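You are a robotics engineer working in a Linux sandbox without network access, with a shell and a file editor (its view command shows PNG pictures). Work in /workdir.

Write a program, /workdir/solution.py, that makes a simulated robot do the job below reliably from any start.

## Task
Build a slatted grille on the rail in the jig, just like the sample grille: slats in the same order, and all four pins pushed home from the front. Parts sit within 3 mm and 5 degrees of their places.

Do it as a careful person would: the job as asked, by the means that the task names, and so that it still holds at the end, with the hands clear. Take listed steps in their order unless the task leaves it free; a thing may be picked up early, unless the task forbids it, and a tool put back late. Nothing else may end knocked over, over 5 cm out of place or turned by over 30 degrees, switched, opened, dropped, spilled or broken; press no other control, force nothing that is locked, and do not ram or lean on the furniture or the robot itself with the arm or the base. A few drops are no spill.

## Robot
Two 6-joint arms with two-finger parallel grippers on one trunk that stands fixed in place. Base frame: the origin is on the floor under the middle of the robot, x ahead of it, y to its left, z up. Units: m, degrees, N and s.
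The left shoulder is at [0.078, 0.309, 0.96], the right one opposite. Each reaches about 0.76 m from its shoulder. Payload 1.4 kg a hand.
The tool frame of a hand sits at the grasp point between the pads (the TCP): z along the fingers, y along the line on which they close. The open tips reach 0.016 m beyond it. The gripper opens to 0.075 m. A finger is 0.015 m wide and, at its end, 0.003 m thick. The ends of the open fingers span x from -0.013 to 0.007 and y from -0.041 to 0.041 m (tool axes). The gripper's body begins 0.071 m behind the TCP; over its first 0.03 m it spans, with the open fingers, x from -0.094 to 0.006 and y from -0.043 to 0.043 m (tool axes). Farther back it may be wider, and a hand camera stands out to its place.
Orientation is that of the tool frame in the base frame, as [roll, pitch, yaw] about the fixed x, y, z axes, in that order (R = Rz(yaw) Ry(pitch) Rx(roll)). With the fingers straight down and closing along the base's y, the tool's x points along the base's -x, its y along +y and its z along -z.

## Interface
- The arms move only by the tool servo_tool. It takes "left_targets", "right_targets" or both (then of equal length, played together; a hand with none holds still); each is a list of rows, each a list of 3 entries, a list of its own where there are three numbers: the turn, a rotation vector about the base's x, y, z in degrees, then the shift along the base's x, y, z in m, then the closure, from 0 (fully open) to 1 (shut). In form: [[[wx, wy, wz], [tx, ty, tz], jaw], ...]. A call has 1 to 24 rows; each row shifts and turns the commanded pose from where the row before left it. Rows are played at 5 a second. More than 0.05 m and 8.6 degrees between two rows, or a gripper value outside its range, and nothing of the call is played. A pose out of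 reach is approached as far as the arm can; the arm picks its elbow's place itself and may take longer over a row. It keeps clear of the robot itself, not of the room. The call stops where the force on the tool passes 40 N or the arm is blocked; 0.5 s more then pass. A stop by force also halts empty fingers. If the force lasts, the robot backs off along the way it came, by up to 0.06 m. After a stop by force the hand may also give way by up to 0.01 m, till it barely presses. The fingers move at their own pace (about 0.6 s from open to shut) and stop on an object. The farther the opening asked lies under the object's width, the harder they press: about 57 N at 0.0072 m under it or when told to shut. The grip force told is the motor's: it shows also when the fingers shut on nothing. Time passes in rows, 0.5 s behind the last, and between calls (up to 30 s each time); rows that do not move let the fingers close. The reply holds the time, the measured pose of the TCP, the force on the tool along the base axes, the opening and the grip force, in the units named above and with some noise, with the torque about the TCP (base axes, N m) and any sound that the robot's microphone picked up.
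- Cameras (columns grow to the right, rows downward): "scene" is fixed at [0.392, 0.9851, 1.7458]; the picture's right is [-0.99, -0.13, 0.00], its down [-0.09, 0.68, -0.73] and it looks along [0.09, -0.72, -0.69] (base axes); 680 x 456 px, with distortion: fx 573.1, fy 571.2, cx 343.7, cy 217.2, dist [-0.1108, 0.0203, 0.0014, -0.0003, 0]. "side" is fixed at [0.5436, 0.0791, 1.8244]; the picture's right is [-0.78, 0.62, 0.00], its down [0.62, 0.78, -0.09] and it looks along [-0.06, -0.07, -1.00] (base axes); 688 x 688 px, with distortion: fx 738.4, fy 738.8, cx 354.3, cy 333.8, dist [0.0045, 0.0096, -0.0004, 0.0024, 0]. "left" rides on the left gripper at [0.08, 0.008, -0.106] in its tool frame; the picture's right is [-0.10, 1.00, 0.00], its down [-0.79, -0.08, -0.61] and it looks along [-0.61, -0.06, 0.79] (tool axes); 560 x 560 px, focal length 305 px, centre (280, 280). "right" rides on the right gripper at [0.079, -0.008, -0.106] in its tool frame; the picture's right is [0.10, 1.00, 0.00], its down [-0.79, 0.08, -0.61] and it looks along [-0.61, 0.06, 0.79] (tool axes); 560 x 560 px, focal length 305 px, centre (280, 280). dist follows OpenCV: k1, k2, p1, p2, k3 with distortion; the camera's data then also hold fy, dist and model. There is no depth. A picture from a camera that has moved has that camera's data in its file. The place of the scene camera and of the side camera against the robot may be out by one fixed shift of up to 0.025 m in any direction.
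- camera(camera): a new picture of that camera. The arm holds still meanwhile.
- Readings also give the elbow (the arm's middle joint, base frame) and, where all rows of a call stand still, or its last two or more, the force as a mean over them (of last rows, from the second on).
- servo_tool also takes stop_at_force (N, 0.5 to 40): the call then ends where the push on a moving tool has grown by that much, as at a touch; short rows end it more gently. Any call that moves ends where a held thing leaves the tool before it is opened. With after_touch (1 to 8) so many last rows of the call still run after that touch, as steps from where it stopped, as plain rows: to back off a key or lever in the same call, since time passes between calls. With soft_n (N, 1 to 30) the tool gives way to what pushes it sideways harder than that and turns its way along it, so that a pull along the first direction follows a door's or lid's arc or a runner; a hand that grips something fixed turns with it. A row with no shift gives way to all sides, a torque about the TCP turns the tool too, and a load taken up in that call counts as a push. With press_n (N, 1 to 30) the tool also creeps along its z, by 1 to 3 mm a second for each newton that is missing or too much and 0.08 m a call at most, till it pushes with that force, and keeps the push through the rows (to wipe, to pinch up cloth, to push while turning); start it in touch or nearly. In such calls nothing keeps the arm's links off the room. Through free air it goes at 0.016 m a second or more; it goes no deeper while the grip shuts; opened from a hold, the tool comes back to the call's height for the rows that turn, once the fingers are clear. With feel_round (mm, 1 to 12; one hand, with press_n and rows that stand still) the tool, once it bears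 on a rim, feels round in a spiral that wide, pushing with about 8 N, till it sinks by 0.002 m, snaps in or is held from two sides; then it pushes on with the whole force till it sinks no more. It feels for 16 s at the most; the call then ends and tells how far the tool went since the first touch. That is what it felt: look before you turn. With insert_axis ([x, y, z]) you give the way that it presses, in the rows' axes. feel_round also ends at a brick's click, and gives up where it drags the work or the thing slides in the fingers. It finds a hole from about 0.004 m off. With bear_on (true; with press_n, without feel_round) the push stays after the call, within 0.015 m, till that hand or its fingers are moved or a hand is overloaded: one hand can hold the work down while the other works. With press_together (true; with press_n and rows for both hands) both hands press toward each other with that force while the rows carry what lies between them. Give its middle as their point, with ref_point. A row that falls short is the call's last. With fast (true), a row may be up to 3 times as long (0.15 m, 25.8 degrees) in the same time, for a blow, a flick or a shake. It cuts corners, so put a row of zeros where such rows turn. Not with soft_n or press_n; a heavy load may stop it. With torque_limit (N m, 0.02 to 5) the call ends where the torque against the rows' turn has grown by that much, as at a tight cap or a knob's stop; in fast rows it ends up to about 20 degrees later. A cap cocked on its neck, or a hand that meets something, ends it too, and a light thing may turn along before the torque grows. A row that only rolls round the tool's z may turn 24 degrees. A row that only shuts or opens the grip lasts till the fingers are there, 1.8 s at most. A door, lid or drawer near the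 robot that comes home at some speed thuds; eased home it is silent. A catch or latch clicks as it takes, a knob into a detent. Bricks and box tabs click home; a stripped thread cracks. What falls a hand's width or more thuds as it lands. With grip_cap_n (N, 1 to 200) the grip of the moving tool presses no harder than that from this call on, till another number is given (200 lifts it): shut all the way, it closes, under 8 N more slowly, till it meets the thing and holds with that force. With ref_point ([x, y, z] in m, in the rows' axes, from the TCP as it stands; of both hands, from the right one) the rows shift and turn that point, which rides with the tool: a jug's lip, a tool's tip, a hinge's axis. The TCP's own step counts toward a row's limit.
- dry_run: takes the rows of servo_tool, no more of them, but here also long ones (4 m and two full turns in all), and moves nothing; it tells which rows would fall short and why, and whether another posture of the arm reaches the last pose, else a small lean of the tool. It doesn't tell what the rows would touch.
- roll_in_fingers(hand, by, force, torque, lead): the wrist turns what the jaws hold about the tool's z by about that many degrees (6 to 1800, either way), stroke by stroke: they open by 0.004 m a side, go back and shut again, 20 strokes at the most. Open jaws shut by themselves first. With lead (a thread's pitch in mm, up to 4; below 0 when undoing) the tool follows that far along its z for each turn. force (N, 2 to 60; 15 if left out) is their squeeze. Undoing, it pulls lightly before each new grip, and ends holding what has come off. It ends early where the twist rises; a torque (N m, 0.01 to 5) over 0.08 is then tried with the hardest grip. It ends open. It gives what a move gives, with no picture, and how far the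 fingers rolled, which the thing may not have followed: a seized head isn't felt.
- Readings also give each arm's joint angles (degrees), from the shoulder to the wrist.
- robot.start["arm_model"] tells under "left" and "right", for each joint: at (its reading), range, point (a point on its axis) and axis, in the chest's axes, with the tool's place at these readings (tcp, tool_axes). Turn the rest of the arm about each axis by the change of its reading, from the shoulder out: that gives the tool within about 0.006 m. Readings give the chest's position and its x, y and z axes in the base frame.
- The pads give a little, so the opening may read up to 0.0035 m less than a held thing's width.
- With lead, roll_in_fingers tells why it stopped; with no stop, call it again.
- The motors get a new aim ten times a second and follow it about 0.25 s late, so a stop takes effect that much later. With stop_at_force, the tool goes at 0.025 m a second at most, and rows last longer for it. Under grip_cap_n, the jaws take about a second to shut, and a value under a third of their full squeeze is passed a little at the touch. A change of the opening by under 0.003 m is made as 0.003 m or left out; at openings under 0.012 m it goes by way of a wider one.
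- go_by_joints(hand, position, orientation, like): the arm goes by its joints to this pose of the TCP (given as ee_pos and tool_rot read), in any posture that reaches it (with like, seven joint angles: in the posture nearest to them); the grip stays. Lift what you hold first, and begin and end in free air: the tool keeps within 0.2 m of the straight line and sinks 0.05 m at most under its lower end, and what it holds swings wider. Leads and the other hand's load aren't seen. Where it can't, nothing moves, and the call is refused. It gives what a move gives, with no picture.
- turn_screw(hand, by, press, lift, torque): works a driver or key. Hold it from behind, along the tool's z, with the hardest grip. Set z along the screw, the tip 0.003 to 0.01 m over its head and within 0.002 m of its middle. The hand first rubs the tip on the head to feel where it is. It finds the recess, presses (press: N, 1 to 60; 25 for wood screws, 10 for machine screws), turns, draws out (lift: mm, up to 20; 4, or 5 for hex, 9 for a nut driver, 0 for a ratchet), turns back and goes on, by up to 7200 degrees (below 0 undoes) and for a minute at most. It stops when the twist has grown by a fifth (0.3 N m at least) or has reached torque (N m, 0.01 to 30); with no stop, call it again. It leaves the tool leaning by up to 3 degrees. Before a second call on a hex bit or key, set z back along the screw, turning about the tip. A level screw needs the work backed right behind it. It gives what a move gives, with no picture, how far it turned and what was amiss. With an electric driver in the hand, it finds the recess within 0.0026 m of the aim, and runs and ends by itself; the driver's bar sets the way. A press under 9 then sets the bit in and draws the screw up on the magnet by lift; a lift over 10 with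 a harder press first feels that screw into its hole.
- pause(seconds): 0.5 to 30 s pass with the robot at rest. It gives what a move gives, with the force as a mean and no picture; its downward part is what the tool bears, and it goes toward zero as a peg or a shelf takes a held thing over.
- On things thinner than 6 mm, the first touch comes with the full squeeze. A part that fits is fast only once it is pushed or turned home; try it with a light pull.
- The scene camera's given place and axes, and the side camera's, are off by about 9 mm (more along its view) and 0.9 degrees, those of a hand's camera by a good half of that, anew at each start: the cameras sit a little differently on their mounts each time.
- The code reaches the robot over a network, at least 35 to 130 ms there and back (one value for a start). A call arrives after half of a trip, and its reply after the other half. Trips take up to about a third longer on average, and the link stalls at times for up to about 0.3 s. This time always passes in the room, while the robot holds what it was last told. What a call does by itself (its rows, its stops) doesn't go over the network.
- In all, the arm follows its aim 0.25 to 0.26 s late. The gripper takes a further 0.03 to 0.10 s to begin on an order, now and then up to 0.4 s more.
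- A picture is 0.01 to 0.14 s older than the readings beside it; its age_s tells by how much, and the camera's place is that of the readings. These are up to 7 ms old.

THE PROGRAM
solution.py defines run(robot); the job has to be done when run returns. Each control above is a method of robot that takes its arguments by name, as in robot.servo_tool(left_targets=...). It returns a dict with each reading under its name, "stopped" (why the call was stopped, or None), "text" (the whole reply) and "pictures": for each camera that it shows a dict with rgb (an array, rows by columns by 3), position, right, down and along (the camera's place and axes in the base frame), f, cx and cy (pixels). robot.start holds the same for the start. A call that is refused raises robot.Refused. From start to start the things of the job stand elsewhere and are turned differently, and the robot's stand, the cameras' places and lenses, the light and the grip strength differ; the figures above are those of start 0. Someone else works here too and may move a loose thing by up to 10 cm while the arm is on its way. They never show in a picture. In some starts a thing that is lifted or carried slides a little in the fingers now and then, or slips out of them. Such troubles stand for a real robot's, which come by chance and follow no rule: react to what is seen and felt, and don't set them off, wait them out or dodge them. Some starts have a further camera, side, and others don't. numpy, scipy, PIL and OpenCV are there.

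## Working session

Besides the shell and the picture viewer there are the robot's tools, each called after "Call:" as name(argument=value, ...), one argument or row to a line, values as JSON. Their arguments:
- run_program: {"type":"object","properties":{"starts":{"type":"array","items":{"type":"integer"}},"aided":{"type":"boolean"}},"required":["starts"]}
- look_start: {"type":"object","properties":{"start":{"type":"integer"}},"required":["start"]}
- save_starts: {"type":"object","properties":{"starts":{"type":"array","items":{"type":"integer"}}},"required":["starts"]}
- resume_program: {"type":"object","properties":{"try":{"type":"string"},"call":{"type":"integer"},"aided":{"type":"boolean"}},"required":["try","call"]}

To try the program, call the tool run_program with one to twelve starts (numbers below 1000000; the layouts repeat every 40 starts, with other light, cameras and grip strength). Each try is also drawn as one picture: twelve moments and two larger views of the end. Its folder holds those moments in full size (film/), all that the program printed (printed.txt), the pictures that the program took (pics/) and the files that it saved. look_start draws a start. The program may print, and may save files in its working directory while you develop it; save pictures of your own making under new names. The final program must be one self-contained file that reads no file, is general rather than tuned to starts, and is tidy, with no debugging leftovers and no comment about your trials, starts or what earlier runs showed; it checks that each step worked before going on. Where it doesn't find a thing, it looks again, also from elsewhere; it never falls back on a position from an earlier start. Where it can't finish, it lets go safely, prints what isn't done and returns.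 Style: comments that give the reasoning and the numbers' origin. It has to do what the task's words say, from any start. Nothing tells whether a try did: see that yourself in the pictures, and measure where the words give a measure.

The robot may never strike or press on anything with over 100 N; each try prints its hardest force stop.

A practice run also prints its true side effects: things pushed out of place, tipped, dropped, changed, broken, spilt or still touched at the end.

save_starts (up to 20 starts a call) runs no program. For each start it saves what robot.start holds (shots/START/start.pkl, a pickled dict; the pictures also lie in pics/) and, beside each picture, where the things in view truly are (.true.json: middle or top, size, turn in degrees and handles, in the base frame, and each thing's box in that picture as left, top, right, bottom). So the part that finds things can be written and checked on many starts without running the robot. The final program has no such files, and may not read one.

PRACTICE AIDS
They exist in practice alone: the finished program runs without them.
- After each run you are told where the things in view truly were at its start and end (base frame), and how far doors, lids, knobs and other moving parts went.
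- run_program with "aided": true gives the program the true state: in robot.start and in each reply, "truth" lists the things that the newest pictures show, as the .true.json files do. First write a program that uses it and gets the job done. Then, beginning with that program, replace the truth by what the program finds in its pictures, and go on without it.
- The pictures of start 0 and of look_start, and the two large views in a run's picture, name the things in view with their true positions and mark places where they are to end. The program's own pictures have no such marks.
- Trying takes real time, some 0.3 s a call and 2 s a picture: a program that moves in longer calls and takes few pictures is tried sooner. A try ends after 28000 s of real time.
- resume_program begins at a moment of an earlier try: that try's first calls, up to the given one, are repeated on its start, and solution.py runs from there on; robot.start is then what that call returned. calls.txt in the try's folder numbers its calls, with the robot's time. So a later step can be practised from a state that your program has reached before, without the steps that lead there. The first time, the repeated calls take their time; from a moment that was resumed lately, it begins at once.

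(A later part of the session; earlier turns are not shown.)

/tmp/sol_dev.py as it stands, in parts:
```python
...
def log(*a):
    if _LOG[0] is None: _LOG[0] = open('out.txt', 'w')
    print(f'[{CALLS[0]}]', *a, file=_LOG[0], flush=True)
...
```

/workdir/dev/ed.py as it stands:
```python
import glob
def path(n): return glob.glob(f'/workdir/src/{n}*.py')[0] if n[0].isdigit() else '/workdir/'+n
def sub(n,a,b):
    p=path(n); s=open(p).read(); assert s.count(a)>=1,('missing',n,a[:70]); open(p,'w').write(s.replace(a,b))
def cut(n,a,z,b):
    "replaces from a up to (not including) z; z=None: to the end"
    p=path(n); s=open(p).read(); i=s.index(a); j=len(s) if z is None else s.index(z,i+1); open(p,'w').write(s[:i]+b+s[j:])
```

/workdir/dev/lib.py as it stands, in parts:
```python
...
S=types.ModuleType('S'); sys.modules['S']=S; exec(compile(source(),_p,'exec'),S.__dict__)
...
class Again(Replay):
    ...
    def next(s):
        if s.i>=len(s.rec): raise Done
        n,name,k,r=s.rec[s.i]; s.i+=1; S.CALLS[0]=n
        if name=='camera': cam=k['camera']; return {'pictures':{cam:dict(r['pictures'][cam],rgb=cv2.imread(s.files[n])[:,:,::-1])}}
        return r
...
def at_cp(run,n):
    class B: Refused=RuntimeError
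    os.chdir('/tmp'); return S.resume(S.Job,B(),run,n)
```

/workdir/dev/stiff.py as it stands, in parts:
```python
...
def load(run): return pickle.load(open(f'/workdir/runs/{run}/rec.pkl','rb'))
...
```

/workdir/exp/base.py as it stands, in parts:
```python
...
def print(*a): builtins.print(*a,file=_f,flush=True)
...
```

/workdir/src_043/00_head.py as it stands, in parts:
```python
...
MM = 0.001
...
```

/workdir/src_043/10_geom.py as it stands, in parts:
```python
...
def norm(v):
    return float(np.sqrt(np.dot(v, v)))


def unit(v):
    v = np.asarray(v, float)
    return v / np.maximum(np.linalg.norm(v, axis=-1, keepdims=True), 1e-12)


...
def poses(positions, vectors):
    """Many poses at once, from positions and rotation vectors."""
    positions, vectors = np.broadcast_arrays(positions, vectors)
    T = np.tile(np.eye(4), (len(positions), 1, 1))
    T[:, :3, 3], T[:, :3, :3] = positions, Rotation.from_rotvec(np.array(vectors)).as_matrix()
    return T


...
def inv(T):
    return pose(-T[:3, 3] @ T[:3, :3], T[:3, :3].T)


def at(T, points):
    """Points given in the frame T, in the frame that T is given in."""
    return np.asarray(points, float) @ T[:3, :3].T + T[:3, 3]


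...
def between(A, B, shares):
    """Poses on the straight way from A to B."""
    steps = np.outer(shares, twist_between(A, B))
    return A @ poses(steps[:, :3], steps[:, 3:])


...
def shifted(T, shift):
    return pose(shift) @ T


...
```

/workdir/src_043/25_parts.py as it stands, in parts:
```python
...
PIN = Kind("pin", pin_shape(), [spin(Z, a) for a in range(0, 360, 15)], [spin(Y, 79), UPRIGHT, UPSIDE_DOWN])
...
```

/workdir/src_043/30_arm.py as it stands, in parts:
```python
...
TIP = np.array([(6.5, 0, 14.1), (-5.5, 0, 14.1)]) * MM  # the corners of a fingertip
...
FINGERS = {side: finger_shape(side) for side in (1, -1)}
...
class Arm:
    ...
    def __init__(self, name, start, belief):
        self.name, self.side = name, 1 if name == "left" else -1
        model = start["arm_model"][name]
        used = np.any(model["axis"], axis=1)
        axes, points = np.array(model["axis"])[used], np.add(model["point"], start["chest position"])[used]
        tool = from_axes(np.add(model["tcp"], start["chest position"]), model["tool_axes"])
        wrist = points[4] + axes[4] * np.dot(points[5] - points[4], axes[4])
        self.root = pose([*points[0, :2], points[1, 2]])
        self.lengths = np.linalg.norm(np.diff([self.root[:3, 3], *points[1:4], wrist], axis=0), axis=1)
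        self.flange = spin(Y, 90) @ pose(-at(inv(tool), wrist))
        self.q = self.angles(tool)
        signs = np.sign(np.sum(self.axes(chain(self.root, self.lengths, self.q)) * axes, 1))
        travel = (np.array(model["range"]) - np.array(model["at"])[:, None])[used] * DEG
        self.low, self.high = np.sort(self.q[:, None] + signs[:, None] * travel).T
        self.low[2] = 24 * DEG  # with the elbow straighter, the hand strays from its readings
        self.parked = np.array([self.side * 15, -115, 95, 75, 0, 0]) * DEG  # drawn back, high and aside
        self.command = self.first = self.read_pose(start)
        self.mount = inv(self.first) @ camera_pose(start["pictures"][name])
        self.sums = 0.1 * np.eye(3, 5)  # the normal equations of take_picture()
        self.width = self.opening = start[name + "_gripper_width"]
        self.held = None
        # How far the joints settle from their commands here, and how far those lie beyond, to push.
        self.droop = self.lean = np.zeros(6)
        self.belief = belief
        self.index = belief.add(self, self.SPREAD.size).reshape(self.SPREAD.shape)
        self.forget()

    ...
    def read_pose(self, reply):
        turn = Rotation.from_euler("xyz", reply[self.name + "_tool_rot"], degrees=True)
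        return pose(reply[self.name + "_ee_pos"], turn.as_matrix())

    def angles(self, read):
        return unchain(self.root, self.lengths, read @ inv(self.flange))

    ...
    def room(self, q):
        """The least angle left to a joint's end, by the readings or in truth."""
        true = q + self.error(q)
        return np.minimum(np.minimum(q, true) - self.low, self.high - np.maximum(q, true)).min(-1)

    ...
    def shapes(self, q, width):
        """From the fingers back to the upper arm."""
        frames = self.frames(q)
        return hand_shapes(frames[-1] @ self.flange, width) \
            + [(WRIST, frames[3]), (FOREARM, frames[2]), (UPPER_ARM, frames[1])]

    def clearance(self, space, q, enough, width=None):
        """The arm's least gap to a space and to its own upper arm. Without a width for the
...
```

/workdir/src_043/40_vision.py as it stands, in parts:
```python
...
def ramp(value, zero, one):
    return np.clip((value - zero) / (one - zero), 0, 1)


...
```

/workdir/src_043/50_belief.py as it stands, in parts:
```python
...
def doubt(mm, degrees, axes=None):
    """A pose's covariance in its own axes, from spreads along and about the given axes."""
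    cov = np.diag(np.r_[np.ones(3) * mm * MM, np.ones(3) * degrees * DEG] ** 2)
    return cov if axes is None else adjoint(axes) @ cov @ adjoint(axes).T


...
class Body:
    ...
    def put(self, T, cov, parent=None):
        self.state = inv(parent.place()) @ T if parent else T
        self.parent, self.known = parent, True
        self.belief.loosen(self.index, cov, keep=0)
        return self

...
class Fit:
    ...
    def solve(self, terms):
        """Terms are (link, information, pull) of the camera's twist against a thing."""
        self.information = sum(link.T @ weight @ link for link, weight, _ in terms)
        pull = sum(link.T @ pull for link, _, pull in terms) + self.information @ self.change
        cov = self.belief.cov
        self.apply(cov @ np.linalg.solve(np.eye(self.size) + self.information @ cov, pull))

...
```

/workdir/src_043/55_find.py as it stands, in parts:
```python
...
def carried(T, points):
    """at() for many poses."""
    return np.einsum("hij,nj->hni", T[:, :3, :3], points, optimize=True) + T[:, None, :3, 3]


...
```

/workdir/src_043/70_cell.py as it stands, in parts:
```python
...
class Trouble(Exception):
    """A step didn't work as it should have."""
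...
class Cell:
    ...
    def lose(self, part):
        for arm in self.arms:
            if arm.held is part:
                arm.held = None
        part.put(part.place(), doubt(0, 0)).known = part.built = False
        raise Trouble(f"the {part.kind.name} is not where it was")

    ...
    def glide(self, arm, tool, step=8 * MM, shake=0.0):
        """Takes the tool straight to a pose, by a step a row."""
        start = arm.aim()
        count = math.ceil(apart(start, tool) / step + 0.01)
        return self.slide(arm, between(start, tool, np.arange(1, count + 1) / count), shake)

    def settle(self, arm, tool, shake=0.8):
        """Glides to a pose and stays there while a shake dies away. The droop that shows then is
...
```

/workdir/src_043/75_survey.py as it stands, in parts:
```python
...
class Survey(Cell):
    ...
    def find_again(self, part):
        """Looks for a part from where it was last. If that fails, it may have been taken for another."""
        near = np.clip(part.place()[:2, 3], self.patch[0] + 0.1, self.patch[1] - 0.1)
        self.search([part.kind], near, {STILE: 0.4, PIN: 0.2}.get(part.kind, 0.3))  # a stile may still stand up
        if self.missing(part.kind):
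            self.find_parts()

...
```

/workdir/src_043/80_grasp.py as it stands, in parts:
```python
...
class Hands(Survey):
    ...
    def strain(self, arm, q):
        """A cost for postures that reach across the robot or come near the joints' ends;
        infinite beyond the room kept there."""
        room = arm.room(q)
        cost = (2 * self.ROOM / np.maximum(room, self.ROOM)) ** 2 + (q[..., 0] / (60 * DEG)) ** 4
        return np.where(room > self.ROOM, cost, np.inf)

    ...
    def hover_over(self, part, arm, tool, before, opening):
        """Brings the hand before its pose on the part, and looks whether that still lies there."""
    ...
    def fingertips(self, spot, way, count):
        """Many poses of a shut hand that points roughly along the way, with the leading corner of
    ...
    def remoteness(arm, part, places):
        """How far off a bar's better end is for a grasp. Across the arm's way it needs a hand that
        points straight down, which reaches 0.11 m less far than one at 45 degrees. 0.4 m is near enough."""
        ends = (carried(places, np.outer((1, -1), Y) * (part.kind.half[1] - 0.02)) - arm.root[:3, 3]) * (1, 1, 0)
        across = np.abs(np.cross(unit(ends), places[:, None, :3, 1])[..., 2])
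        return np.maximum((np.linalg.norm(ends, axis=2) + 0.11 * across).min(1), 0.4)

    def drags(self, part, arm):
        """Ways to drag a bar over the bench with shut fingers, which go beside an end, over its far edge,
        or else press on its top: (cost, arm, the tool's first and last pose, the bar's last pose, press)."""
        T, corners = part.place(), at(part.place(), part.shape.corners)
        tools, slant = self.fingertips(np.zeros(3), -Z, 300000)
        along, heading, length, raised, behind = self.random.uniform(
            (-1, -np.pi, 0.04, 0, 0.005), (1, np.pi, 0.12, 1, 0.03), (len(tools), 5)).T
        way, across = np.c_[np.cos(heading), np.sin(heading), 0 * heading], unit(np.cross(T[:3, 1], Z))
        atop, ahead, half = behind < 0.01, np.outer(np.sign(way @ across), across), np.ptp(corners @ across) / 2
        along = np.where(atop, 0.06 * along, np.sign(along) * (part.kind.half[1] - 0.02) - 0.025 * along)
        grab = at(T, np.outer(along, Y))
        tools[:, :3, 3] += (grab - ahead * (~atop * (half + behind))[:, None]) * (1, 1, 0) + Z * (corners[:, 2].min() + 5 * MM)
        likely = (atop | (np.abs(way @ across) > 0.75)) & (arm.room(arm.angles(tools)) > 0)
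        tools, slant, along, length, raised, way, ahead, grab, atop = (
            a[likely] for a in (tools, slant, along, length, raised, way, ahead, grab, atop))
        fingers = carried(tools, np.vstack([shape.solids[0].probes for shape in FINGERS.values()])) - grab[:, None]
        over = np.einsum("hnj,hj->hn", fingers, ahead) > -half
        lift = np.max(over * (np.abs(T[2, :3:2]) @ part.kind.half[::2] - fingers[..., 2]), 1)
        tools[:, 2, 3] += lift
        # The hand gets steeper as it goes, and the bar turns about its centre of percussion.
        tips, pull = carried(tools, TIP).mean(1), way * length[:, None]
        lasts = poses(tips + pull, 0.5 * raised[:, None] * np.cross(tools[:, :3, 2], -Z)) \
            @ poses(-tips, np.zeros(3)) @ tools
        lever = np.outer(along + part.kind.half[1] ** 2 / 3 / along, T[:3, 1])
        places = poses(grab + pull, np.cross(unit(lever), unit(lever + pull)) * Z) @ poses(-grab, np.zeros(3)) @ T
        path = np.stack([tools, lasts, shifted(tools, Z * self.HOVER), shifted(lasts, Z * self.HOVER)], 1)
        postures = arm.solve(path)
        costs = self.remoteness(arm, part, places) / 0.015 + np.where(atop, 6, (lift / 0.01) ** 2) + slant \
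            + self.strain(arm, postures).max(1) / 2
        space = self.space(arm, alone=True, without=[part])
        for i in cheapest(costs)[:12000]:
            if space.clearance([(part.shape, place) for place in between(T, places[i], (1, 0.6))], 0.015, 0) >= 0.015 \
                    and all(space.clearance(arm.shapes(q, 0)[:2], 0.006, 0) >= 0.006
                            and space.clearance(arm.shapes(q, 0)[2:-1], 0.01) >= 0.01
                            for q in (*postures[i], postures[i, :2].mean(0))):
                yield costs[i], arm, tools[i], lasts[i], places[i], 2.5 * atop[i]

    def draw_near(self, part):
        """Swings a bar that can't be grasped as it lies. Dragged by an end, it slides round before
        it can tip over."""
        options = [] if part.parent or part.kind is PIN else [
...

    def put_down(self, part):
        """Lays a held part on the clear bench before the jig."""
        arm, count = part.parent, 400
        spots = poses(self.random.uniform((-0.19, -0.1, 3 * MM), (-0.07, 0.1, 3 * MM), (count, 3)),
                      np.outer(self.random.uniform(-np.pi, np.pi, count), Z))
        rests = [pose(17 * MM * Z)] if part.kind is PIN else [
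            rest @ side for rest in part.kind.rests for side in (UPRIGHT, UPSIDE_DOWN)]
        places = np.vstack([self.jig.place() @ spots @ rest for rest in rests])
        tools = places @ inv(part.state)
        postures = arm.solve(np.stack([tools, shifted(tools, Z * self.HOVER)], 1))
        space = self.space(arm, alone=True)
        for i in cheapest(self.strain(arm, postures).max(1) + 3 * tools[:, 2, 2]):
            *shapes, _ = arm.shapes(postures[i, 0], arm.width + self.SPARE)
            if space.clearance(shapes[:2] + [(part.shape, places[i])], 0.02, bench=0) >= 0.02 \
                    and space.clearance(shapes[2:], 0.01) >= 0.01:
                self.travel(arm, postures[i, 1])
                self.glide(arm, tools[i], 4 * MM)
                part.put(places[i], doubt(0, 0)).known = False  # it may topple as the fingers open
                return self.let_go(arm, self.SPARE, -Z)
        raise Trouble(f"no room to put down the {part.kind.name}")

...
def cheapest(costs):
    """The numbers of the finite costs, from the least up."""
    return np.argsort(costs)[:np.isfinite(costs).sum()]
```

View /workdir/runs/043_start318/film.png

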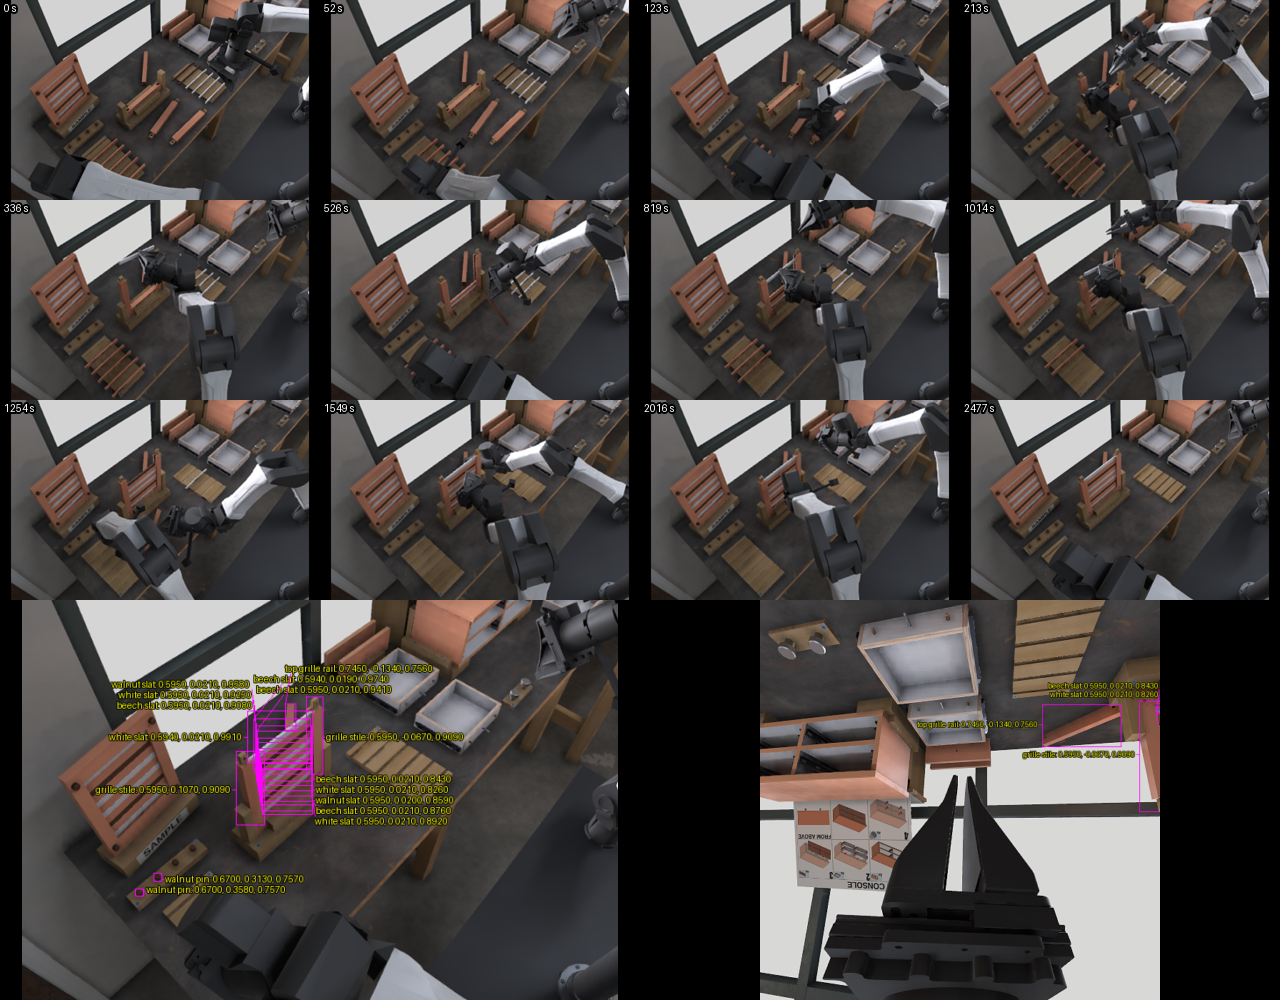

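```bash
cd /workdir; ls exp dev | tr '\n' ' '; echo; cat dev/lib.py | head -70; cat dev/dbg.py | head -120
```

```text
dev: a.png astray.py b.png ba0.py ba1.pkl ba1.py ba2.pkl ba2.py ba3.pkl ba3.py bias.py c.png cal0.py cal1.py cal2.py cal_014_start17.pkl cal_014_start2.pkl cls.py ctl.py dbg.py dims.py dry.py ed.py fit1.pkl fit1.py g1.py g2.py hands.pkl info.py jerr.py kin.py kinerr.pkl kinerr.py kinfit.py lay.py lean.py lib.py mont.py near.py nofit.py nopick.py ov.py p206.py pin.py pinviews.py q1.py q2.py q3.py q4.py rail.py raw.py rect.py rp1.py rp2.py shadow.py size.py stiff.py summ.py sv.py t.py t1.py views.py  exp: base.py e2.py e3.py far.py pop.py pop2.py s1.py sab.py stiles.py t2.py t3.py t4.py t5.py t6.py 
import glob,types,numpy as np,cv2,pickle,os,sys
def source(): return ''.join(open(f).read() for f in sorted(glob.glob('/workdir/src/*.py')))+open('/workdir/dev/dbg.py').read()
_p=f'/tmp/sol_dev.py'; open(_p,'w').write(source())
S=types.ModuleType('S'); sys.modules['S']=S; exec(compile(source(),_p,'exec'),S.__dict__)
def tile(ims,cols,out='/workdir/dev/a.png'):
    ims=list(ims)
    while len(ims)%cols: ims.append(np.zeros_like(ims[0]))
    cv2.imwrite(out,np.vstack([np.hstack(ims[i:i+cols]) for i in range(0,len(ims),cols)]))
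class Done(Exception): pass
class Replay:
    "hands out a run's pictures in order, whatever is asked"
    Refused=RuntimeError
    def __init__(s,run):
        s.dir='/workdir/runs/'+run; s.start,s.rec=pickle.load(open(s.dir+'/rec.pkl','rb')); s.i=0
        F=sorted((f for f in glob.glob(s.dir+'/pics/*.png') if '/000_' not in f),key=lambda f:int(os.path.basename(f).split('_')[0])); s.files=dict(zip([r[0] for r in s.rec if r[1]=='camera'][::-1],F[::-1]))
        d='/tmp/rp/'+run; os.makedirs(d,exist_ok=True); os.chdir(d); S._LOG[0]=None
    def shots(s,c,first=0,last=10**9):
        for n,name,k,r in s.rec:
            if not first<n<=last: continue
            S.CALLS[0]=n
            if name=='camera':
                cam=k['camera']; s.now={'pictures':{cam:dict(r['pictures'][cam],rgb=cv2.imread(s.files[n])[:,:,::-1])}}
                yield c.shoot(c.arms[cam=='right'])
            else: c.take(r)
    def camera(s,camera): return s.now
def wire(shot,scene,sc=3,col=(0,255,0)):
    im=cv2.resize(np.ascontiguousarray(np.asarray(shot.raw,np.uint8)[:,:,::-1]),None,fx=sc,fy=sc,interpolation=cv2.INTER_CUBIC)
    im=(255*(im/255.)**.7).astype(np.uint8)
    for sh,T in scene:
        for so in sh.solids:
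            p=S.at(T,so.probes); p=p[p[:,2]>.02]
            for u in shot.project(p): cv2.circle(im,tuple(int(k) for k in np.clip(((u+.5)*sc-.5)*16,-1e6,1e6)),20,col,-1,cv2.LINE_AA,4)
    return im
def crop(im,u,h):
    im=np.pad(im,((h,h),(h,h),(0,0))); x,y=np.clip(np.int_(u),0,im.shape[0]-2*h); return im[y:y+2*h,x:x+2*h][::-1,::-1]
class Again(Replay):
    "hands out all of a run's replies in order"
    def next(s):
        if s.i>=len(s.rec): raise Done
        n,name,k,r=s.rec[s.i]; s.i+=1; S.CALLS[0]=n
        if name=='camera': cam=k['camera']; return {'pictures':{cam:dict(r['pictures'][cam],rgb=cv2.imread(s.files[n])[:,:,::-1])}}
        return r
    def camera(s,**k): return s.next()
    def servo_tool(s,**k): return s.next()
def at_cp(run,n):
    class B: Refused=RuntimeError
    os.chdir('/tmp'); return S.resume(S.Job,B(),run,n)


# ---- development helpers
import pickle, time, os, traceback
np.set_printoptions(precision=4, suppress=True, linewidth=200)
_LOG = [None]; CALLS = [0]; _T0 = time.time()
def log(*a):
    if _LOG[0] is None: _LOG[0] = open('out.txt', 'w')
    print(f'[{CALLS[0]}]', *a, file=_LOG[0], flush=True)
def mmdeg(t): return np.r_[t[:3] / MM, t[3:] / DEG].round(1)
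def log_move(r, arm, n):
    T = arm.read_pose(r)
    log(' mv', arm.name[0], n, f"t={r['time_s']:.0f}", 'err', ((T - arm.command)[:3, 3] / MM).round(1), 'J', ((arm.q - arm.angles(arm.command)) / DEG * 100).round().astype(int),
        'F', r[arm.name + '_wrist_force'], 'w', round(arm.width / MM, 1), r[arm.name + '_grasp_force'], r['stopped'] or '', [l[:150] for l in r['text'].splitlines() if not l.startswith(('time_s', 'left_', 'right_', 'chest')) and 'joints allow' not in l] or '')
def draw(shot, name):
    E, off, _, tr = shot.debug; sc = 2
    im = cv2.resize(np.ascontiguousarray(np.asarray(shot.raw, np.uint8)[:, :, ::-1]), None, fx=sc, fy=sc, interpolation=cv2.INTER_CUBIC)
    for u, t in zip(E.pixel + off[:, None] * E.across, tr):
        cv2.circle(im, tuple(int(k) for k in np.clip(((u + .5) * sc - .5) * 16, -1e6, 1e6).round()), 14, (0, 255, 0) if t > .4 else (255, 0, 255), -1, cv2.LINE_AA, 4)
    cv2.imwrite(name, im[::-1, ::-1], [cv2.IMWRITE_JPEG_QUALITY, 80])
def log_shot(c, shot, fit):
    nm = lambda t: ''.join(w[:2] for w in t.kind.name.split()) if hasattr(t, 'kind') else 'F'
    new = shot.place(); ch = fit.change; fit.undo(); old = shot.place(); fit.apply(ch); F = pose([0, 0, .15])
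    log(' pic', shot.arm.name[0], 'cam', mmdeg(twist_between(old @ F, new @ F)), ' '.join(f'{nm(t)}:{shot.agreement[t]:.2f}' for t in shot.seen if shot.seen[t] > 3))
    draw(shot, f'o{CALLS[0]:04d}.jpg'); __import__('gc').collect()
class Counted:
    def __init__(s, robot): s.robot = robot; s.start = robot.start; s.Refused = robot.Refused; s.rec = []
    def __getattr__(s, name):
        def call(**k):
            CALLS[0] += 1; r = getattr(s.robot, name)(**k)
            s.rec.append((CALLS[0], name, k, {a: ({n: {x: y for x, y in p.items() if x != 'rgb'} for n, p in b.items()} if a == 'pictures' else b) for a, b in r.items()}))
            if r.get('truth'): s.truth = r['truth']
            return r
        return call
def checkpoint(c, tag):
    "what resume() needs; the parents are kept as numbers"
    M = c.belief.members; num = lambda m: None if m is None else M.index(m)
    st = [{k: (num(v) if k in ('parent', 'held') else v) for k, v in vars(m).items() if k not in ('belief', 'kind', 'shape')} for m in M]
    extra = {k: v for k, v in vars(c).items() if k in ('order', 'done')}
    pickle.dump((st, c.belief.cov, extra), open(f'cp{CALLS[0]}.pkl', 'wb')); log('CHECKPOINT', tag)
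def resume(cls, robot, run, n):
    robot.start = pickle.load(open(f'/workdir/runs/{run}/rec.pkl', 'rb'))[0]; c = cls(robot)
    st, c.belief.cov, extra = pickle.load(open(f'/workdir/runs/{run}/cp{n}.pkl', 'rb')); M = c.belief.members
    for m, d in zip(M, st): vars(m).update({k: (None if v is None else M[v]) if k in ('parent', 'held') else v for k, v in d.items()})
    for a in c.arms: a.opening = float(a.opening)
    vars(c).update(extra); CALLS[0] = n
    for r in c.racks: r.shape = BARE_RACK
    c.fence_in(); return c
def dev(main):
    def run(robot):
        robot = Counted(robot)
        try: main(robot)
        except Exception: log(traceback.format_exc()); print(traceback.format_exc()[-120:])
        log('real', round(time.time() - _T0), 'cpu', round(time.process_time()), 'MB', __import__('resource').getrusage(0).ru_maxrss // 1000, 'began', time.strftime('%H:%M', time.gmtime(_T0)))
        pickle.dump((robot.start, robot.rec), open('rec.pkl', 'wb'))
    return run
def check(c, truth):
    "compare with the true places (after removing the common shift)"
    D = []
    for t in truth:
        k = [b for b in c.bodies() if b.kind.name.split()[-1] == t['name'].split()[-1] and ('slat' not in t['name'] or b.kind.name == t['name'])]
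        D.append(min([b.place()[:3, 3] - t['centre'] for b in k] or [np.ones(3)], key=norm))
    D = np.array(D)[:, :2]; m = np.median(D, 0)
    return (m / MM).round(1), [(t['name'], (d / MM).round()) for t, d in zip(truth, D - m) if norm(d) > 6 * MM]
def pins(c): return [(t['centre'], t.get('tilt')) for t in getattr(c.robot, '__dict__', {}).get('truth', []) if 'pin' in t['name'] or 'top' in t['name']]
```

```bash
cd /workdir; cat exp/far.py; cat dev/rail.py; grep -h "tilt\|^\[.*pins" runs/0*/out.txt | head -10 | cut -c1-260; python3 - <<'EOF'
import json,glob
for f in glob.glob('/workdir/shots/3/pics/*scene*.true.json')[:1]:
    d=json.load(open(f)); d=d if isinstance(d,list) else d.get('things',d)
    print([t for t in d if 'pin' in t['name']][:1])
EOF
grep -rn "pins(" exp/*.py | head -5
```

```text
def main(robot):
    c = resume(Job, robot, '028_start68', 40)
    a = c.arms[0]
    def probe(tag):
        st = [m.state.copy() for m in c.belief.members]
        shot = c.shoot(a); cov = c.belief.cov.copy()
        c.belief.loosen(a.index[Arm.WANDER], np.diag((np.array([.1, .1, .5, 2, .1, .1]) * DEG) ** 2))
        log(tag, (a.q / DEG).round(1)); c.learn(shot); log('   dq', ((a.state - st[0])[:5].sum(0) / DEG).round(1))
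        for m, s in zip(c.belief.members, st): m.state = s
        c.belief.cov = cov
    c.park(c.arms[1])
    for q in ([-2, -33, 40, 50, -1, -2], [-2, -28, 30, 55, -1, -2], [-2, -25, 24, 58, -1, -2], [-2, -22, 18, 61, -1, -2], [-2, -22, 18, 75, -1, -2], [-2, -22, 18, 45, -1, -2], [-2, -35, 18, 61, -1, -2], [-2, -35, 18, 75, -1, -2], [-2, -18.5, 18, 61, -1, -2]):
        q = np.array(q) * DEG
        log('clear', a.clearance(c.space(a), q, .1))
        if a.clearance(c.space(a), q, .1) < .008: continue
        try: c.travel(a, q)
        except Trouble as t: log(t)
        probe('A'); a.take(robot.pause(seconds=2)); probe('B')
run = main
"pose of the top rail against the jig in the pictures after pin pecks"
from lib import *
import re
ims=[]
for run in sys.argv[1:]:
    L=open(f'/workdir/runs/{run}/out.txt').read().splitlines()
    cps=sorted(int(os.path.basename(f)[2:-4]) for f in glob.glob(f'/workdir/runs/{run}/cp*.pkl'))
    first=[int(l[1:l.index(']')]) for l in L if 'SET top' in l][0]
    seen=[(int(l[1:l.index(']')]),l) for l in L if 'SEEN' in l]; seen=[s for s in seen if s[0]>first]
    print(run,[l for l in L if 'PROUD top' in l][-1])
    for n,l in seen[:3]:
        pk=[x for x in L if 'PECK' in x and int(x[1:x.index(']')])<n][-1]
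        print('  ',pk[:14],pk[pk.rindex('['):],l)
        im=cv2.imread(Replay(run).files[n])[::-1,::-1][270:370,230:330]
        im=cv2.resize(im,None,fx=3.6,fy=3.6,interpolation=cv2.INTER_CUBIC); cv2.putText(im,f'{run[-2:]} {n}',(2,16),0,.6,(0,255,0),2); ims.append((255*(im/255.)**.7).astype(np.uint8))
tile(ims,5)
[57] tilt 0 0.026022444615152653 [0.2731 0.0867 0.77  ]
[77] tilt 25 0.005145245752281844 [0.2718 0.1336 0.77  ]
[97] tilt -30 0.02318607799792416 [0.281  0.0353 0.77  ]
[83] [{'name': 'grille stile', 'centre': [0.304, 0.042, 0.749], 'size': [0.026, 0.018, 0.223], 'yaw': -12.0, 'tilt': 90, 'foot_top_z': [0.74, 0.758]}, {'name': 'grille stile', 'centre': [0.495, 0.107, 0.909], 'size': [0.026, 0.018, 0.223], 'yaw': -91.0, 'tilt'
[120] [{'name': 'grille stile', 'centre': [0.495, -0.067, 0.909], 'size': [0.026, 0.018, 0.223], 'yaw': 90.0, 'tilt': 0, 'foot_top_z': [0.798, 1.021]}, {'name': 'grille stile', 'centre': [0.495, 0.107, 0.909], 'size': [0.026, 0.018, 0.223], 'yaw': -90.0, 'tilt
[{'name': 'walnut pin', 'centre': [0.62, 0.408, 0.757], 'size': [0.013, 0.013, 0.026], 'yaw': -90.0, 'tilt': 0, 'foot_top_z': [0.744, 0.77], 'box': [449, 112, 455, 118]}]
exp/t4.py:5:        c.push(p,head,(12 if h>100 else 25)*X); log('PIN',mmdeg(twist_between(pin_place(side,h),p.state)),pins(c))
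exp/t4.py:7:    for _ in range(2): robot.pause(seconds=20); c.look(c.arms[0]); log(pins(c))
```

```bash
cd /workdir; grep -l "PIN \[" runs/0*/out.txt | head; grep -h "\], 8[0-9])\|\], 9[0-9])" runs/0*/out.txt | cut -c1-240 | tail -8
cat > dev/pinroll.py <<'EOF'
"how far each pin is rolled about its own axis between its pick and its hole"
from lib import *
for run in sys.argv[1:]:
    L=open(f'/workdir/runs/{run}/out.txt').read().splitlines(); rec={n:r for n,name,k,r in pickle.load(open(f'/workdir/runs/{run}/rec.pkl','rb'))[1] if name!='camera'}
    num=lambda l:int(l[1:l.index(']')]); R=lambda r,a:S.Rotation.from_euler('xyz',r[a+'_tool_rot'],degrees=True).as_matrix()
    out=[]; T=None
    for l in L:
        if 'PICK pin' in l:
            a=l.split()[3]; n=next(n for n in sorted(rec) if n>num(l)+2 and rec[n][a+'_grasp_force']>10 and rec[n][a+'_gripper_width']>.003)
            T=R(rec[n],a); y=rec[n][a+'_ee_pos'][1]
        if 'PASS' in l: T=None
        if ' RUB ' in l: last=max(n for n in rec if n<=num(l))
        if 'SET pin' in l and T is not None:
            M=R(rec[last],a)@T.T; x=M@[0,-1,0]; out.append(f"from y={y:.3f} to {np.round(rec[last][a+'_ee_pos'][1:],2)} x-axis elev {np.degrees(np.arcsin(x[2])):.0f}"); T=None
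    print(run,*out,sep='\n   ')
EOF
./py dev/pinroll.py 043_start299 043_start300 043_start306 043_start307 043_start308 043_start302
```

```text
runs/026_start17/out.txt
[463]   SHARE 0 [ 0.4 -1.2  5.5] [([0.601, -0.141, 0.749], 90), ([0.339, 0.073, 0.745], 78), ([0.489, 0.11, 0.809], 93)]
[464]   SHARE 0.7 [17.2 11.1 16.2] [([0.601, -0.141, 0.749], 90), ([0.339, 0.073, 0.745], 78), ([0.49, 0.11, 0.809], 91)]
[465]   SHARE 0 [ 3.8 -1.2  7.7] [([0.601, -0.141, 0.749], 90), ([0.339, 0.073, 0.745], 78), ([0.489, 0.11, 0.809], 93)]
[466]   SHARE 1 [18.9 13.3 16.2] [([0.601, -0.141, 0.749], 90), ([0.339, 0.073, 0.745], 78), ([0.49, 0.11, 0.809], 91)]
[467]   SHARE 0 [ 4.5 -1.1  7.9] [([0.601, -0.141, 0.749], 90), ([0.339, 0.073, 0.745], 78), ([0.489, 0.11, 0.809], 93)]
[469] PIN [-0.4  0.4  0.3  0.8 -0.9  1. ] [([0.601, -0.141, 0.749], 90), ([0.339, 0.073, 0.745], 78), ([0.489, 0.11, 0.809], 93)]
[473] [([0.601, -0.141, 0.749], 90), ([0.339, 0.073, 0.745], 78), ([0.489, 0.11, 0.809], 93)]
[475] [([0.601, -0.141, 0.749], 90), ([0.339, 0.073, 0.745], 78), ([0.489, 0.11, 0.809], 93)]
043_start299
   from y=0.223 to [0.11 1.  ] x-axis elev -74
   from y=0.266 to [-0.06  1.  ] x-axis elev -82
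   from y=0.314 to [0.11 0.81] x-axis elev -59
   from y=0.355 to [-0.07  0.81] x-axis elev 61
043_start300
   from y=0.409 to [0.17 1.02] x-axis elev -61
   from y=0.364 to [-0.01  1.02] x-axis elev -77
043_start306
   from y=0.314 to [0.11 1.02] x-axis elev -85
   from y=0.356 to [-0.06  1.02] x-axis elev -83
043_start307
   from y=0.408 to [0.16 1.02] x-axis elev -61
   from y=0.362 to [-0.02  1.02] x-axis elev 43
   from y=0.330 to [0.15 0.82] x-axis elev -62
   from y=0.281 to [-0.02  0.82] x-axis elev -73
043_start308
   from y=0.410 to [0.16 1.03] x-axis elev -64
   from y=0.365 to [-0.01  1.03] x-axis elev -87
   from y=0.329 to [0.16 0.83] x-axis elev -62
043_start302
   from y=0.376 to [0.21 1.01] x-axis elev -60
```

```bash
cd /workdir; cat > /tmp/e.py <<'EOF'
from ed import *
cut('80', '    def drags(self, part, arm):', '    def put_down(self, part):', '''    def drags(self, part, arm):
        """Ways to drag a bar over the bench with shut fingers that reach over its far edge, the deeper and
        the nearer an end the better: (cost, arm, the tool's first and last pose, the bar's last pose)."""
        T, corners, half = part.place(), at(part.place(), part.shape.corners), part.kind.half
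        tools, slant = self.fingertips(np.zeros(3), -Z, 400000)
        along, heading, length, raised, behind = self.random.uniform(
            (-1, -np.pi, 0.04, 0, 0.008), (1, np.pi, 0.12, 1, 0.03), (len(tools), 5)).T
        way, across = np.c_[np.cos(heading), np.sin(heading), 0 * heading], unit(np.cross(T[:3, 1], Z))
        ahead, edge = np.outer(np.sign(way @ across), across), np.ptp(corners @ across) / 2
        along = np.sign(along) * np.sqrt(np.abs(along)) * (half[1] - 0.02)
        grab = at(T, np.outer(along, Y))
        tools[:, :3, 3] += (grab - ahead * (edge + behind)[:, None]) * (1, 1, 0) + Z * (corners[:, 2].min() + 5 * MM)
        likely = (np.abs(way @ across) > 0.75) & (arm.room(arm.angles(tools)) > 0)
        tools, slant, along, length, raised, way, ahead, grab = (
            a[likely] for a in (tools, slant, along, length, raised, way, ahead, grab))
        fingers = carried(tools, np.vstack([shape.solids[0].probes for shape in FINGERS.values()])) - grab[:, None]
        over = np.einsum("hnj,hj->hn", fingers, ahead) > -edge
        lift = np.max(over * (np.abs(T[2, :3:2]) @ half[::2] - fingers[..., 2]), 1)
        tools[:, 2, 3] += lift
        # The hand gets steeper as it goes, and the bar turns about its centre of percussion.
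        tips, pull = carried(tools, TIP).mean(1), way * length[:, None]
        lasts = poses(tips + pull, 0.5 * raised[:, None] * np.cross(tools[:, :3, 2], -Z)) \\
            @ poses(-tips, np.zeros(3)) @ tools
        lever = np.outer(along + half[1] ** 2 / 3 / along, T[:3, 1])
        places = poses(grab + pull, np.cross(unit(lever), unit(lever + pull)) * Z) @ poses(-grab, np.zeros(3)) @ T
        path = np.stack([tools, lasts, shifted(tools, Z * self.HOVER), shifted(lasts, Z * self.HOVER)], 1)
        postures = arm.solve(path)
        costs = self.remoteness(arm, part, places) / 0.015 + (lift / 0.01) ** 2 + 2 * ramp(np.abs(along), 0.055, 0) \\
            + slant + self.strain(arm, postures).max(1) / 2
        space = self.space(arm, alone=True, without=[part])
        for i in cheapest(costs)[:12000]:
            if space.clearance([(part.shape, place) for place in between(T, places[i], (1, 0.6))], 0.015, 0) >= 0.015 \\
                    and all(space.clearance(arm.shapes(q, 0)[:2], 0.006, 0) >= 0.006
                            and space.clearance(arm.shapes(q, 0)[2:-1], 0.01) >= 0.01
                            for q in (*postures[i], postures[i, :2].mean(0))):
                log("  drag along", round(along[i] / MM), "lift", round(lift[i] / MM), "of", np.isfinite(costs).sum())  #DBG
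                yield costs[i], arm, tools[i], lasts[i], places[i]

    def draw_near(self, part):
        """Drags and swings a bar that can't be grasped as it lies, and looks where it has gone."""
        options = [] if part.parent or part.kind is PIN else [
            drag for arm in self.arms for drag in itertools.islice(self.drags(part, arm), 1)]
        if not options:
            part.hemmed += 1
            raise Trouble(f"no way to pick up the {part.kind.name}")
        _, arm, first, last, place = min(options, key=lambda option: option[0])
        log("DRAG", arm.name, first[:3, 2].round(2), first[:3, 3].round(3), last[:3, 3].round(3), place[:3, 3].round(3), place[:2, 1].round(2))  #DBG
        before, first, last, place = inv(part.place()) @ np.array([shifted(first, Z * self.HOVER), first, last, place])
        self.hover_over(part, arm, first, before, 0)
        first, last, place = part.place() @ np.array([first, last, place])
        self.settle(arm, shifted(first, 3 * MM * Z))
        self.glide(arm, shifted(first, -3 * MM * Z), 2 * MM)
        self.glide(arm, shifted(last, -3 * MM * Z), 4 * MM)
        self.glide(arm, shifted(between(last, first, [0.06])[0], Z * self.HOVER))
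        part.put(place, doubt(0, 0)).known = False
        self.find_again(part)
        if not part.known:
            self.lose(part)

''')
EOF
PYTHONPATH=dev:/tmp:. python3 /tmp/e.py; sed -n '/def put_down/,+2p' src/80_grasp.py; grep -c "def put_down" src/80_grasp.py
cat > dev/d318.py <<'EOF'
from lib import *
import time,itertools
S.log=lambda *a:print(*a)
for run,n in (('043_start318',694),('036_start256',679)):
    c=at_cp(run,n); p=[p for p in c.parts if p.kind is S.RAIL][0]; print(run,p.place()[:3,3],p.place()[:3,1])
    for k in range(4):
        t=time.time()
        for cost,arm,a,b,pl in itertools.islice(c.drags(p,c.arms[1]),1): print(round(cost,1),a[:3,2].round(2),a[:3,0].round(2),a[:3,3].round(3),b[:3,3].round(3),pl[:3,3].round(3),pl[:2,1].round(2),round(time.time()-t))
EOF
./py dev/d318.py
```

```text
    def put_down(self, part):
        """Lays a held part on the clear bench before the jig."""
        arm, count = part.parent, 400
1
043_start318 [ 0.7441 -0.1336  0.7559] [-0.673   0.7397  0.001 ]
036_start256 [ 0.7988 -0.2841  0.756 ] [-0.5097  0.8604 -0.0014]
  drag along 79 lift 24 of 101
51.1 [ 0.77  0.38 -0.51] [ 0.25 -0.92 -0.31] [ 0.762 -0.206  0.778] [ 0.676 -0.258  0.779] [ 0.745 -0.299  0.756] [-0.92  0.38] 0
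  drag along 42 lift 23 of 107
49.0 [ 0.87 -0.24 -0.42] [ 0.15  0.96 -0.23] [ 0.784 -0.238  0.775] [ 0.709 -0.328  0.778] [ 0.742 -0.347  0.756] [-0.97  0.23] 0
  drag along 78 lift 22 of 99
51.2 [ 0.77  0.37 -0.52] [ 0.04 -0.84 -0.53] [ 0.766 -0.206  0.778] [ 0.689 -0.266  0.779] [ 0.754 -0.306  0.756] [-0.93  0.36] 0
  drag along 70 lift 22 of 120
49.8 [ 0.9   0.26 -0.35] [ 0.15 -0.94 -0.3 ] [ 0.78  -0.203  0.774] [ 0.694 -0.257  0.779] [ 0.738 -0.304  0.756] [-0.93  0.36] 0
```

```bash
cd /workdir; cat > dev/d318b.py <<'EOF'
from lib import *
import itertools,collections
S.log=lambda *a:print(*a)
c=at_cp('043_start318',694); p=[p for p in c.parts if p.kind is S.RAIL][0]; arm=c.arms[1]
loc={}
def tr(f,e,a):
    if f.f_code.co_name=='drags':
        def t2(f,e,a):
            if e=='return': loc.update(f.f_locals)
            return t2
        return t2
sys.settrace(tr); list(c.drags(p,arm)); sys.settrace(None)
globals().update({k:v for k,v in loc.items() if k!='self'})
print('likely',len(tools),'pulling',(ahead[:,0]<0).sum(),'finite',np.isfinite(costs).sum(),'finite pulling',(np.isfinite(costs)&(ahead[:,0]<0)).sum())
print(np.degrees(arm.low),np.degrees(arm.high))
pl=np.where(ahead[:,0]<0)[0]; rm=np.degrees(arm.room(postures)); 
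for i in pl[np.argsort(-rm[pl,0])][:24]:
    q=postures[i,0]
    print(round(along[i]*1e3),round(lift[i]*1e3),tools[i,:3,2].round(2),tools[i,:3,3].round(3),np.degrees(q).round(),rm[i].round(),'bar',round(1e3*space.clearance([(p.shape,x) for x in S.between(T,places[i],(1,.6))],.05,0)),'fing',round(1e3*space.clearance(arm.shapes(q,0)[:2],.05,0)),'arm',round(1e3*space.clearance(arm.shapes(q,0)[2:-1],.05)))
EOF
./py dev/d318b.py; sed -n '/def angles/,/def solve/p;/def room/,+6p' src/30_arm.py | head -80
```

```text
likely 2833 pulling 672 finite 405 finite pulling 336
[-147.9927 -178.0077   24.      -74.2286  -88.0056 -117.9969] [173.0073  27.9923 161.2413 101.7714  87.9944 118.0031]
75 26 [ 0.75  0.54 -0.38] [ 0.694 -0.068  0.778] [ 20. -20.  60. -15.  14. -75.] [36. 43. 38. 43.] bar -18 fing -7 arm -29
79 25 [ 0.76  0.54 -0.36] [ 0.693 -0.063  0.778] [ 20. -19.  60. -17.  14. -66.] [36. 46. 38. 46.] bar -10 fing -10 arm -31
69 24 [ 0.9   0.06 -0.43] [ 0.701 -0.075  0.777] [ 19. -19.  57. -10. -14.  79.] [33. 39. 35. 39.] bar 23 fing -8 arm -14
76 26 [ 0.86  0.26 -0.43] [ 0.696 -0.074  0.778] [ 16. -19.  57. -11.   1.  75.] [33. 37. 34. 37.] bar -7 fing -6 arm -20
76 25 [ 0.85  0.35 -0.4 ] [ 0.697 -0.073  0.776] [ 14. -17.  55. -13.   7.  77.] [31. 43. 33. 43.] bar 17 fing -4 arm -19
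73 24 [ 0.7   0.6  -0.38] [ 0.7   -0.067  0.777] [ 18. -18.  55. -11.  21. -66.] [31. 48. 33. 49.] bar -2 fing -6 arm -16
71 26 [ 0.92  0.06 -0.38] [ 0.697 -0.073  0.777] [ 19. -18.  61. -18. -15.  86.] [30. 27. 30. 27.] bar -13 fing -13 arm -19
76 25 [ 0.85  0.35 -0.4 ] [ 0.695 -0.065  0.78 ] [ 23. -20.  54.  -9.  -1. -40.] [30. 36. 31. 36.] bar -8 fing -3 arm -29
78 23 [ 0.76  0.42 -0.49] [ 0.693 -0.063  0.777] [ 23. -20.  54.  -3.   5. -75.] [30. 41. 31. 41.] bar -7 fing -6 arm -32
77 25 [ 0.88  0.28 -0.38] [ 0.697 -0.061  0.775] [ 26. -15.  54. -15.  -8. -80.] [30. 33. 32. 33.] bar 13 fing -9 arm -21
57 24 [ 0.91  0.17 -0.38] [ 0.713 -0.079  0.774] [ 16. -15.  54. -15.  -6.  84.] [30. 32. 32. 32.] bar -8 fing -5 arm -10
70 22 [ 0.81  0.45 -0.39] [ 0.705 -0.062  0.775] [ 22. -16.  54. -13.   6. -73.] [30. 39. 32. 39.] bar 9 fing -6 arm -29
77 21 [ 0.9  -0.1  -0.42] [ 0.698 -0.065  0.774] [ 23. -18.  53.  -6. -27.  78.] [29. 42. 31. 42.] bar 15 fing -11 arm -26
61 27 [ 0.85  0.39 -0.36] [ 0.704 -0.08   0.776] [ 22. -16.  58. -19.   2. -89.] [29. 29. 29. 29.] bar -16 fing -8 arm -24
62 23 [ 0.93 -0.07 -0.35] [ 0.711 -0.074  0.774] [ 21. -15.  53. -14. -25.  77.] [29. 33. 31. 33.] bar -8 fing -8 arm -27
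62 23 [ 0.9   0.09 -0.42] [ 0.711 -0.073  0.774] [ 18. -16.  53. -10. -12.  87.] [29. 30. 29. 30.] bar 9 fing -8 arm -15
73 24 [ 0.74  0.51 -0.43] [ 0.699 -0.068  0.778] [ 19. -20.  53.  -6.  13. -54.] [29. 37. 30. 38.] bar 26 fing -4 arm -23
71 23 [ 0.67  0.55 -0.5 ] [ 0.7   -0.07   0.777] [ 19. -19.  53.  -1.  18. -87.] [29. 23. 30. 23.] bar -2 fing -9 arm -22
79 24 [ 0.77  0.38 -0.51] [ 0.692 -0.062  0.778] [ 23. -20.  53.  -1.   2. -72.] [29. 45. 30. 45.] bar -12 fing -9 arm -28
63 25 [ 0.69  0.57 -0.45] [ 0.703 -0.077  0.779] [ 18. -19.  53.  -3.  19. -69.] [29. 22. 30. 21.] bar 18 fing -3 arm -18
76 22 [ 0.92  0.09 -0.37] [ 0.7   -0.066  0.778] [ 22. -19.  52.  -9. -15.  32.] [28. 60. 30. 60.] bar 2 fing 1 arm -32
75 24 [ 0.83  0.34 -0.43] [ 0.701 -0.071  0.775] [ 14. -16.  52.  -9.   7.  76.] [28. 41. 30. 41.] bar -19 fing -6 arm -19
77 23 [ 0.73  0.59 -0.35] [ 0.707 -0.057  0.773] [ 20. -14.  54. -17.  17. -90.] [28. 28. 28. 28.] bar -9 fing -9 arm -30
79 23 [ 0.78  0.44 -0.45] [ 0.695 -0.065  0.779] [ 20. -20.  51.  -3.   8. -35.] [27. 35. 28. 35.] bar 17 fing 2 arm -29
    def angles(self, read):
        return unchain(self.root, self.lengths, read @ inv(self.flange))

    def as_read(self, q):
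        return chain(self.root, self.lengths, q)[-1] @ self.flange

    @staticmethod
    def axes(frames):
        return np.array([T[:3, column] for T, column in zip(frames, (2, 1, 1, 1, 2, 0))])

    def factors(self, q):
        """What each row of joint errors is multiplied by. The gravity torques are those of
        links of 1.2 and 1 kg and a wrist and hand of 1.5 kg; only their proportions matter."""
        _, lift, elbow, bend, yaw, roll = np.moveaxis(q, -1, 0)
        pitch = lift + elbow + bend
        factors = np.ones(q.shape[:-1] + (5, 6))
        torque = factors[..., self.SAG, :]
        torque[..., 5] = 0.06 * (np.cos(pitch) * np.sin(roll) - np.sin(pitch) * np.sin(yaw) * np.cos(roll))
        torque[..., 4] = -0.5 * np.sin(pitch) * np.sin(yaw)
        torque[..., 3] = np.cos(pitch) * (1.07 + 0.5 * np.cos(yaw)) + 0.23 * np.sin(pitch)
        torque[..., 2] = torque[..., 3] + 5.1 * np.cos(lift + elbow)
        torque[..., 1] = torque[..., 2] + 8.2 * np.cos(lift)
        factors[..., self.FLOP, :] = np.tanh(torque / 0.1)
        return factors

    def error(self, q):
        return np.sum(self.factors(q) * self.state[:5], -2)

    def build(self):
        return nudged(self.root, self.state[self.ROOT]), self.lengths

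    def frames(self, q):
        return chain(*self.build(), q + self.error(q))

    def place(self, q=None):
        """The tool's true pose."""
        return self.frames(self.q if q is None else q)[-1] @ self.flange

    def aim(self):
        """The true pose that the tool was last sent to."""
        return self.place(self.angles(self.command) + self.droop - self.lean)

    def leaning(self, point, force):
        """How far the commands must lie beyond the joints for a force at a point."""
        frames = self.frames(self.q)
        levers = point - np.array(frames)[:, :3, 3]
        return np.sum(self.axes(frames) * np.cross(levers, force), 1) / self.STIFFNESS

    def solve(self, tool):
    def room(self, q):
        """The least angle left to a joint's end, by the readings or in truth."""
        true = q + self.error(q)
        return np.minimum(np.minimum(q, true) - self.low, self.high - np.maximum(q, true)).min(-1)

    def lens(self):
        """The camera's true pose in the tool frame."""
```

```bash
cd /workdir; cat > /tmp/e.py <<'EOF'
from ed import *
cut('80', '        tools, slant = self.fingertips(np.zeros(3), -Z, 400000)', '        fingers = carried(tools', '''        tools, slant = self.fingertips(np.zeros(3), -Z, 200000)
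        # Far out, few of the hand's turns are within reach, so each of those is tried in many ways.
        nearest = min(corners, key=lambda corner: norm(corner - arm.root[:3, 3]))
        chosen = np.resize(np.flatnonzero(arm.room(arm.angles(shifted(tools, nearest))) > self.ROOM), 150000)
        tools, slant, across = tools[chosen], slant[chosen], unit(np.cross(T[:3, 1], Z))
        along, face, veer, length, raised, behind = self.random.uniform(
            (-1, -1, -0.9, 0.04, 0, 0.008), (1, 1, 0.9, 0.12, 1, 0.03), (len(tools), 6)).T
        ahead, edge = np.outer(np.sign(face), across), np.ptp(corners @ across) / 2
        along = np.sign(along) * np.sqrt(np.abs(along)) * (half[1] - 0.02)
        way, grab = unit(ahead + np.outer(veer, np.cross(across, Z))), at(T, np.outer(along, Y))
        tools[:, :3, 3] += (grab - ahead * (edge + behind)[:, None]) * (1, 1, 0) + Z * (corners[:, 2].min() + 5 * MM)
        likely = np.flatnonzero(arm.room(arm.angles(tools)) > 0)[:20000]
        tools, slant, along, length, raised, way, ahead, grab = (
            a[likely] for a in (tools, slant, along, length, raised, way, ahead, grab))
''')
EOF
PYTHONPATH=dev:/tmp:. python3 /tmp/e.py; /usr/bin/time -f %MkB ./py dev/d318.py
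```

```text
bash: /usr/bin/time: No such file or directory
```

```bash
cd /workdir; echo "print(__import__('resource').getrusage(0).ru_maxrss//1000,'MB')" >> dev/d318.py; ./py dev/d318.py
```

```text
043_start318 [ 0.7441 -0.1336  0.7559] [-0.673   0.7397  0.001 ]
  drag along -33 lift 26 of 3404
61.3 [ 0.75  0.55 -0.38] [ 0.45 -0.83 -0.32] [ 0.766 -0.148  0.778] [ 0.72  -0.164  0.781] [ 0.707 -0.144  0.756] [-0.36  0.93] 1
  drag along -33 lift 26 of 3381
59.4 [ 0.73  0.59 -0.36] [ 0.54 -0.81 -0.23] [ 0.767 -0.149  0.777] [ 0.683 -0.176  0.781] [ 0.678 -0.154  0.756] [-0.09  1.  ] 1
  drag along -28 lift 26 of 3440
61.1 [ 0.89 -0.2  -0.42] [ 0.15  0.98 -0.15] [ 0.764 -0.142  0.777] [ 0.74  -0.249  0.78 ] [ 0.728 -0.234  0.756] [-0.34  0.94] 1
036_start256 [ 0.7988 -0.2841  0.756 ] [-0.5097  0.8604 -0.0014]
  drag along 54 lift 24 of 2412
48.9 [ 0.87  0.1  -0.49] [ 0.19 -0.97  0.14] [ 0.776 -0.232  0.776] [ 0.684 -0.301  0.781] [ 0.726 -0.323  0.756] [-0.96  0.28] 0
  drag along 70 lift 20 of 2398
48.3 [ 0.78  0.43 -0.46] [ 0.36 -0.9  -0.23] [ 0.777 -0.208  0.773] [ 0.683 -0.268  0.775] [ 0.734 -0.307  0.756] [-0.95  0.33] 0
  drag along 63 lift 23 of 2378
49.2 [ 0.87  0.22 -0.43] [ 0.26 -0.96  0.04] [ 0.776 -0.221  0.774] [ 0.68  -0.272  0.776] [ 0.728 -0.304  0.756] [-0.93  0.36] 0
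  drag along 73 lift 17 of 2271
48.6 [ 0.79  0.33 -0.52] [ 0.42 -0.9   0.07] [ 0.783 -0.209  0.769] [ 0.686 -0.259  0.772] [ 0.731 -0.3    0.756] [-0.93  0.36] 0
328 MB
```

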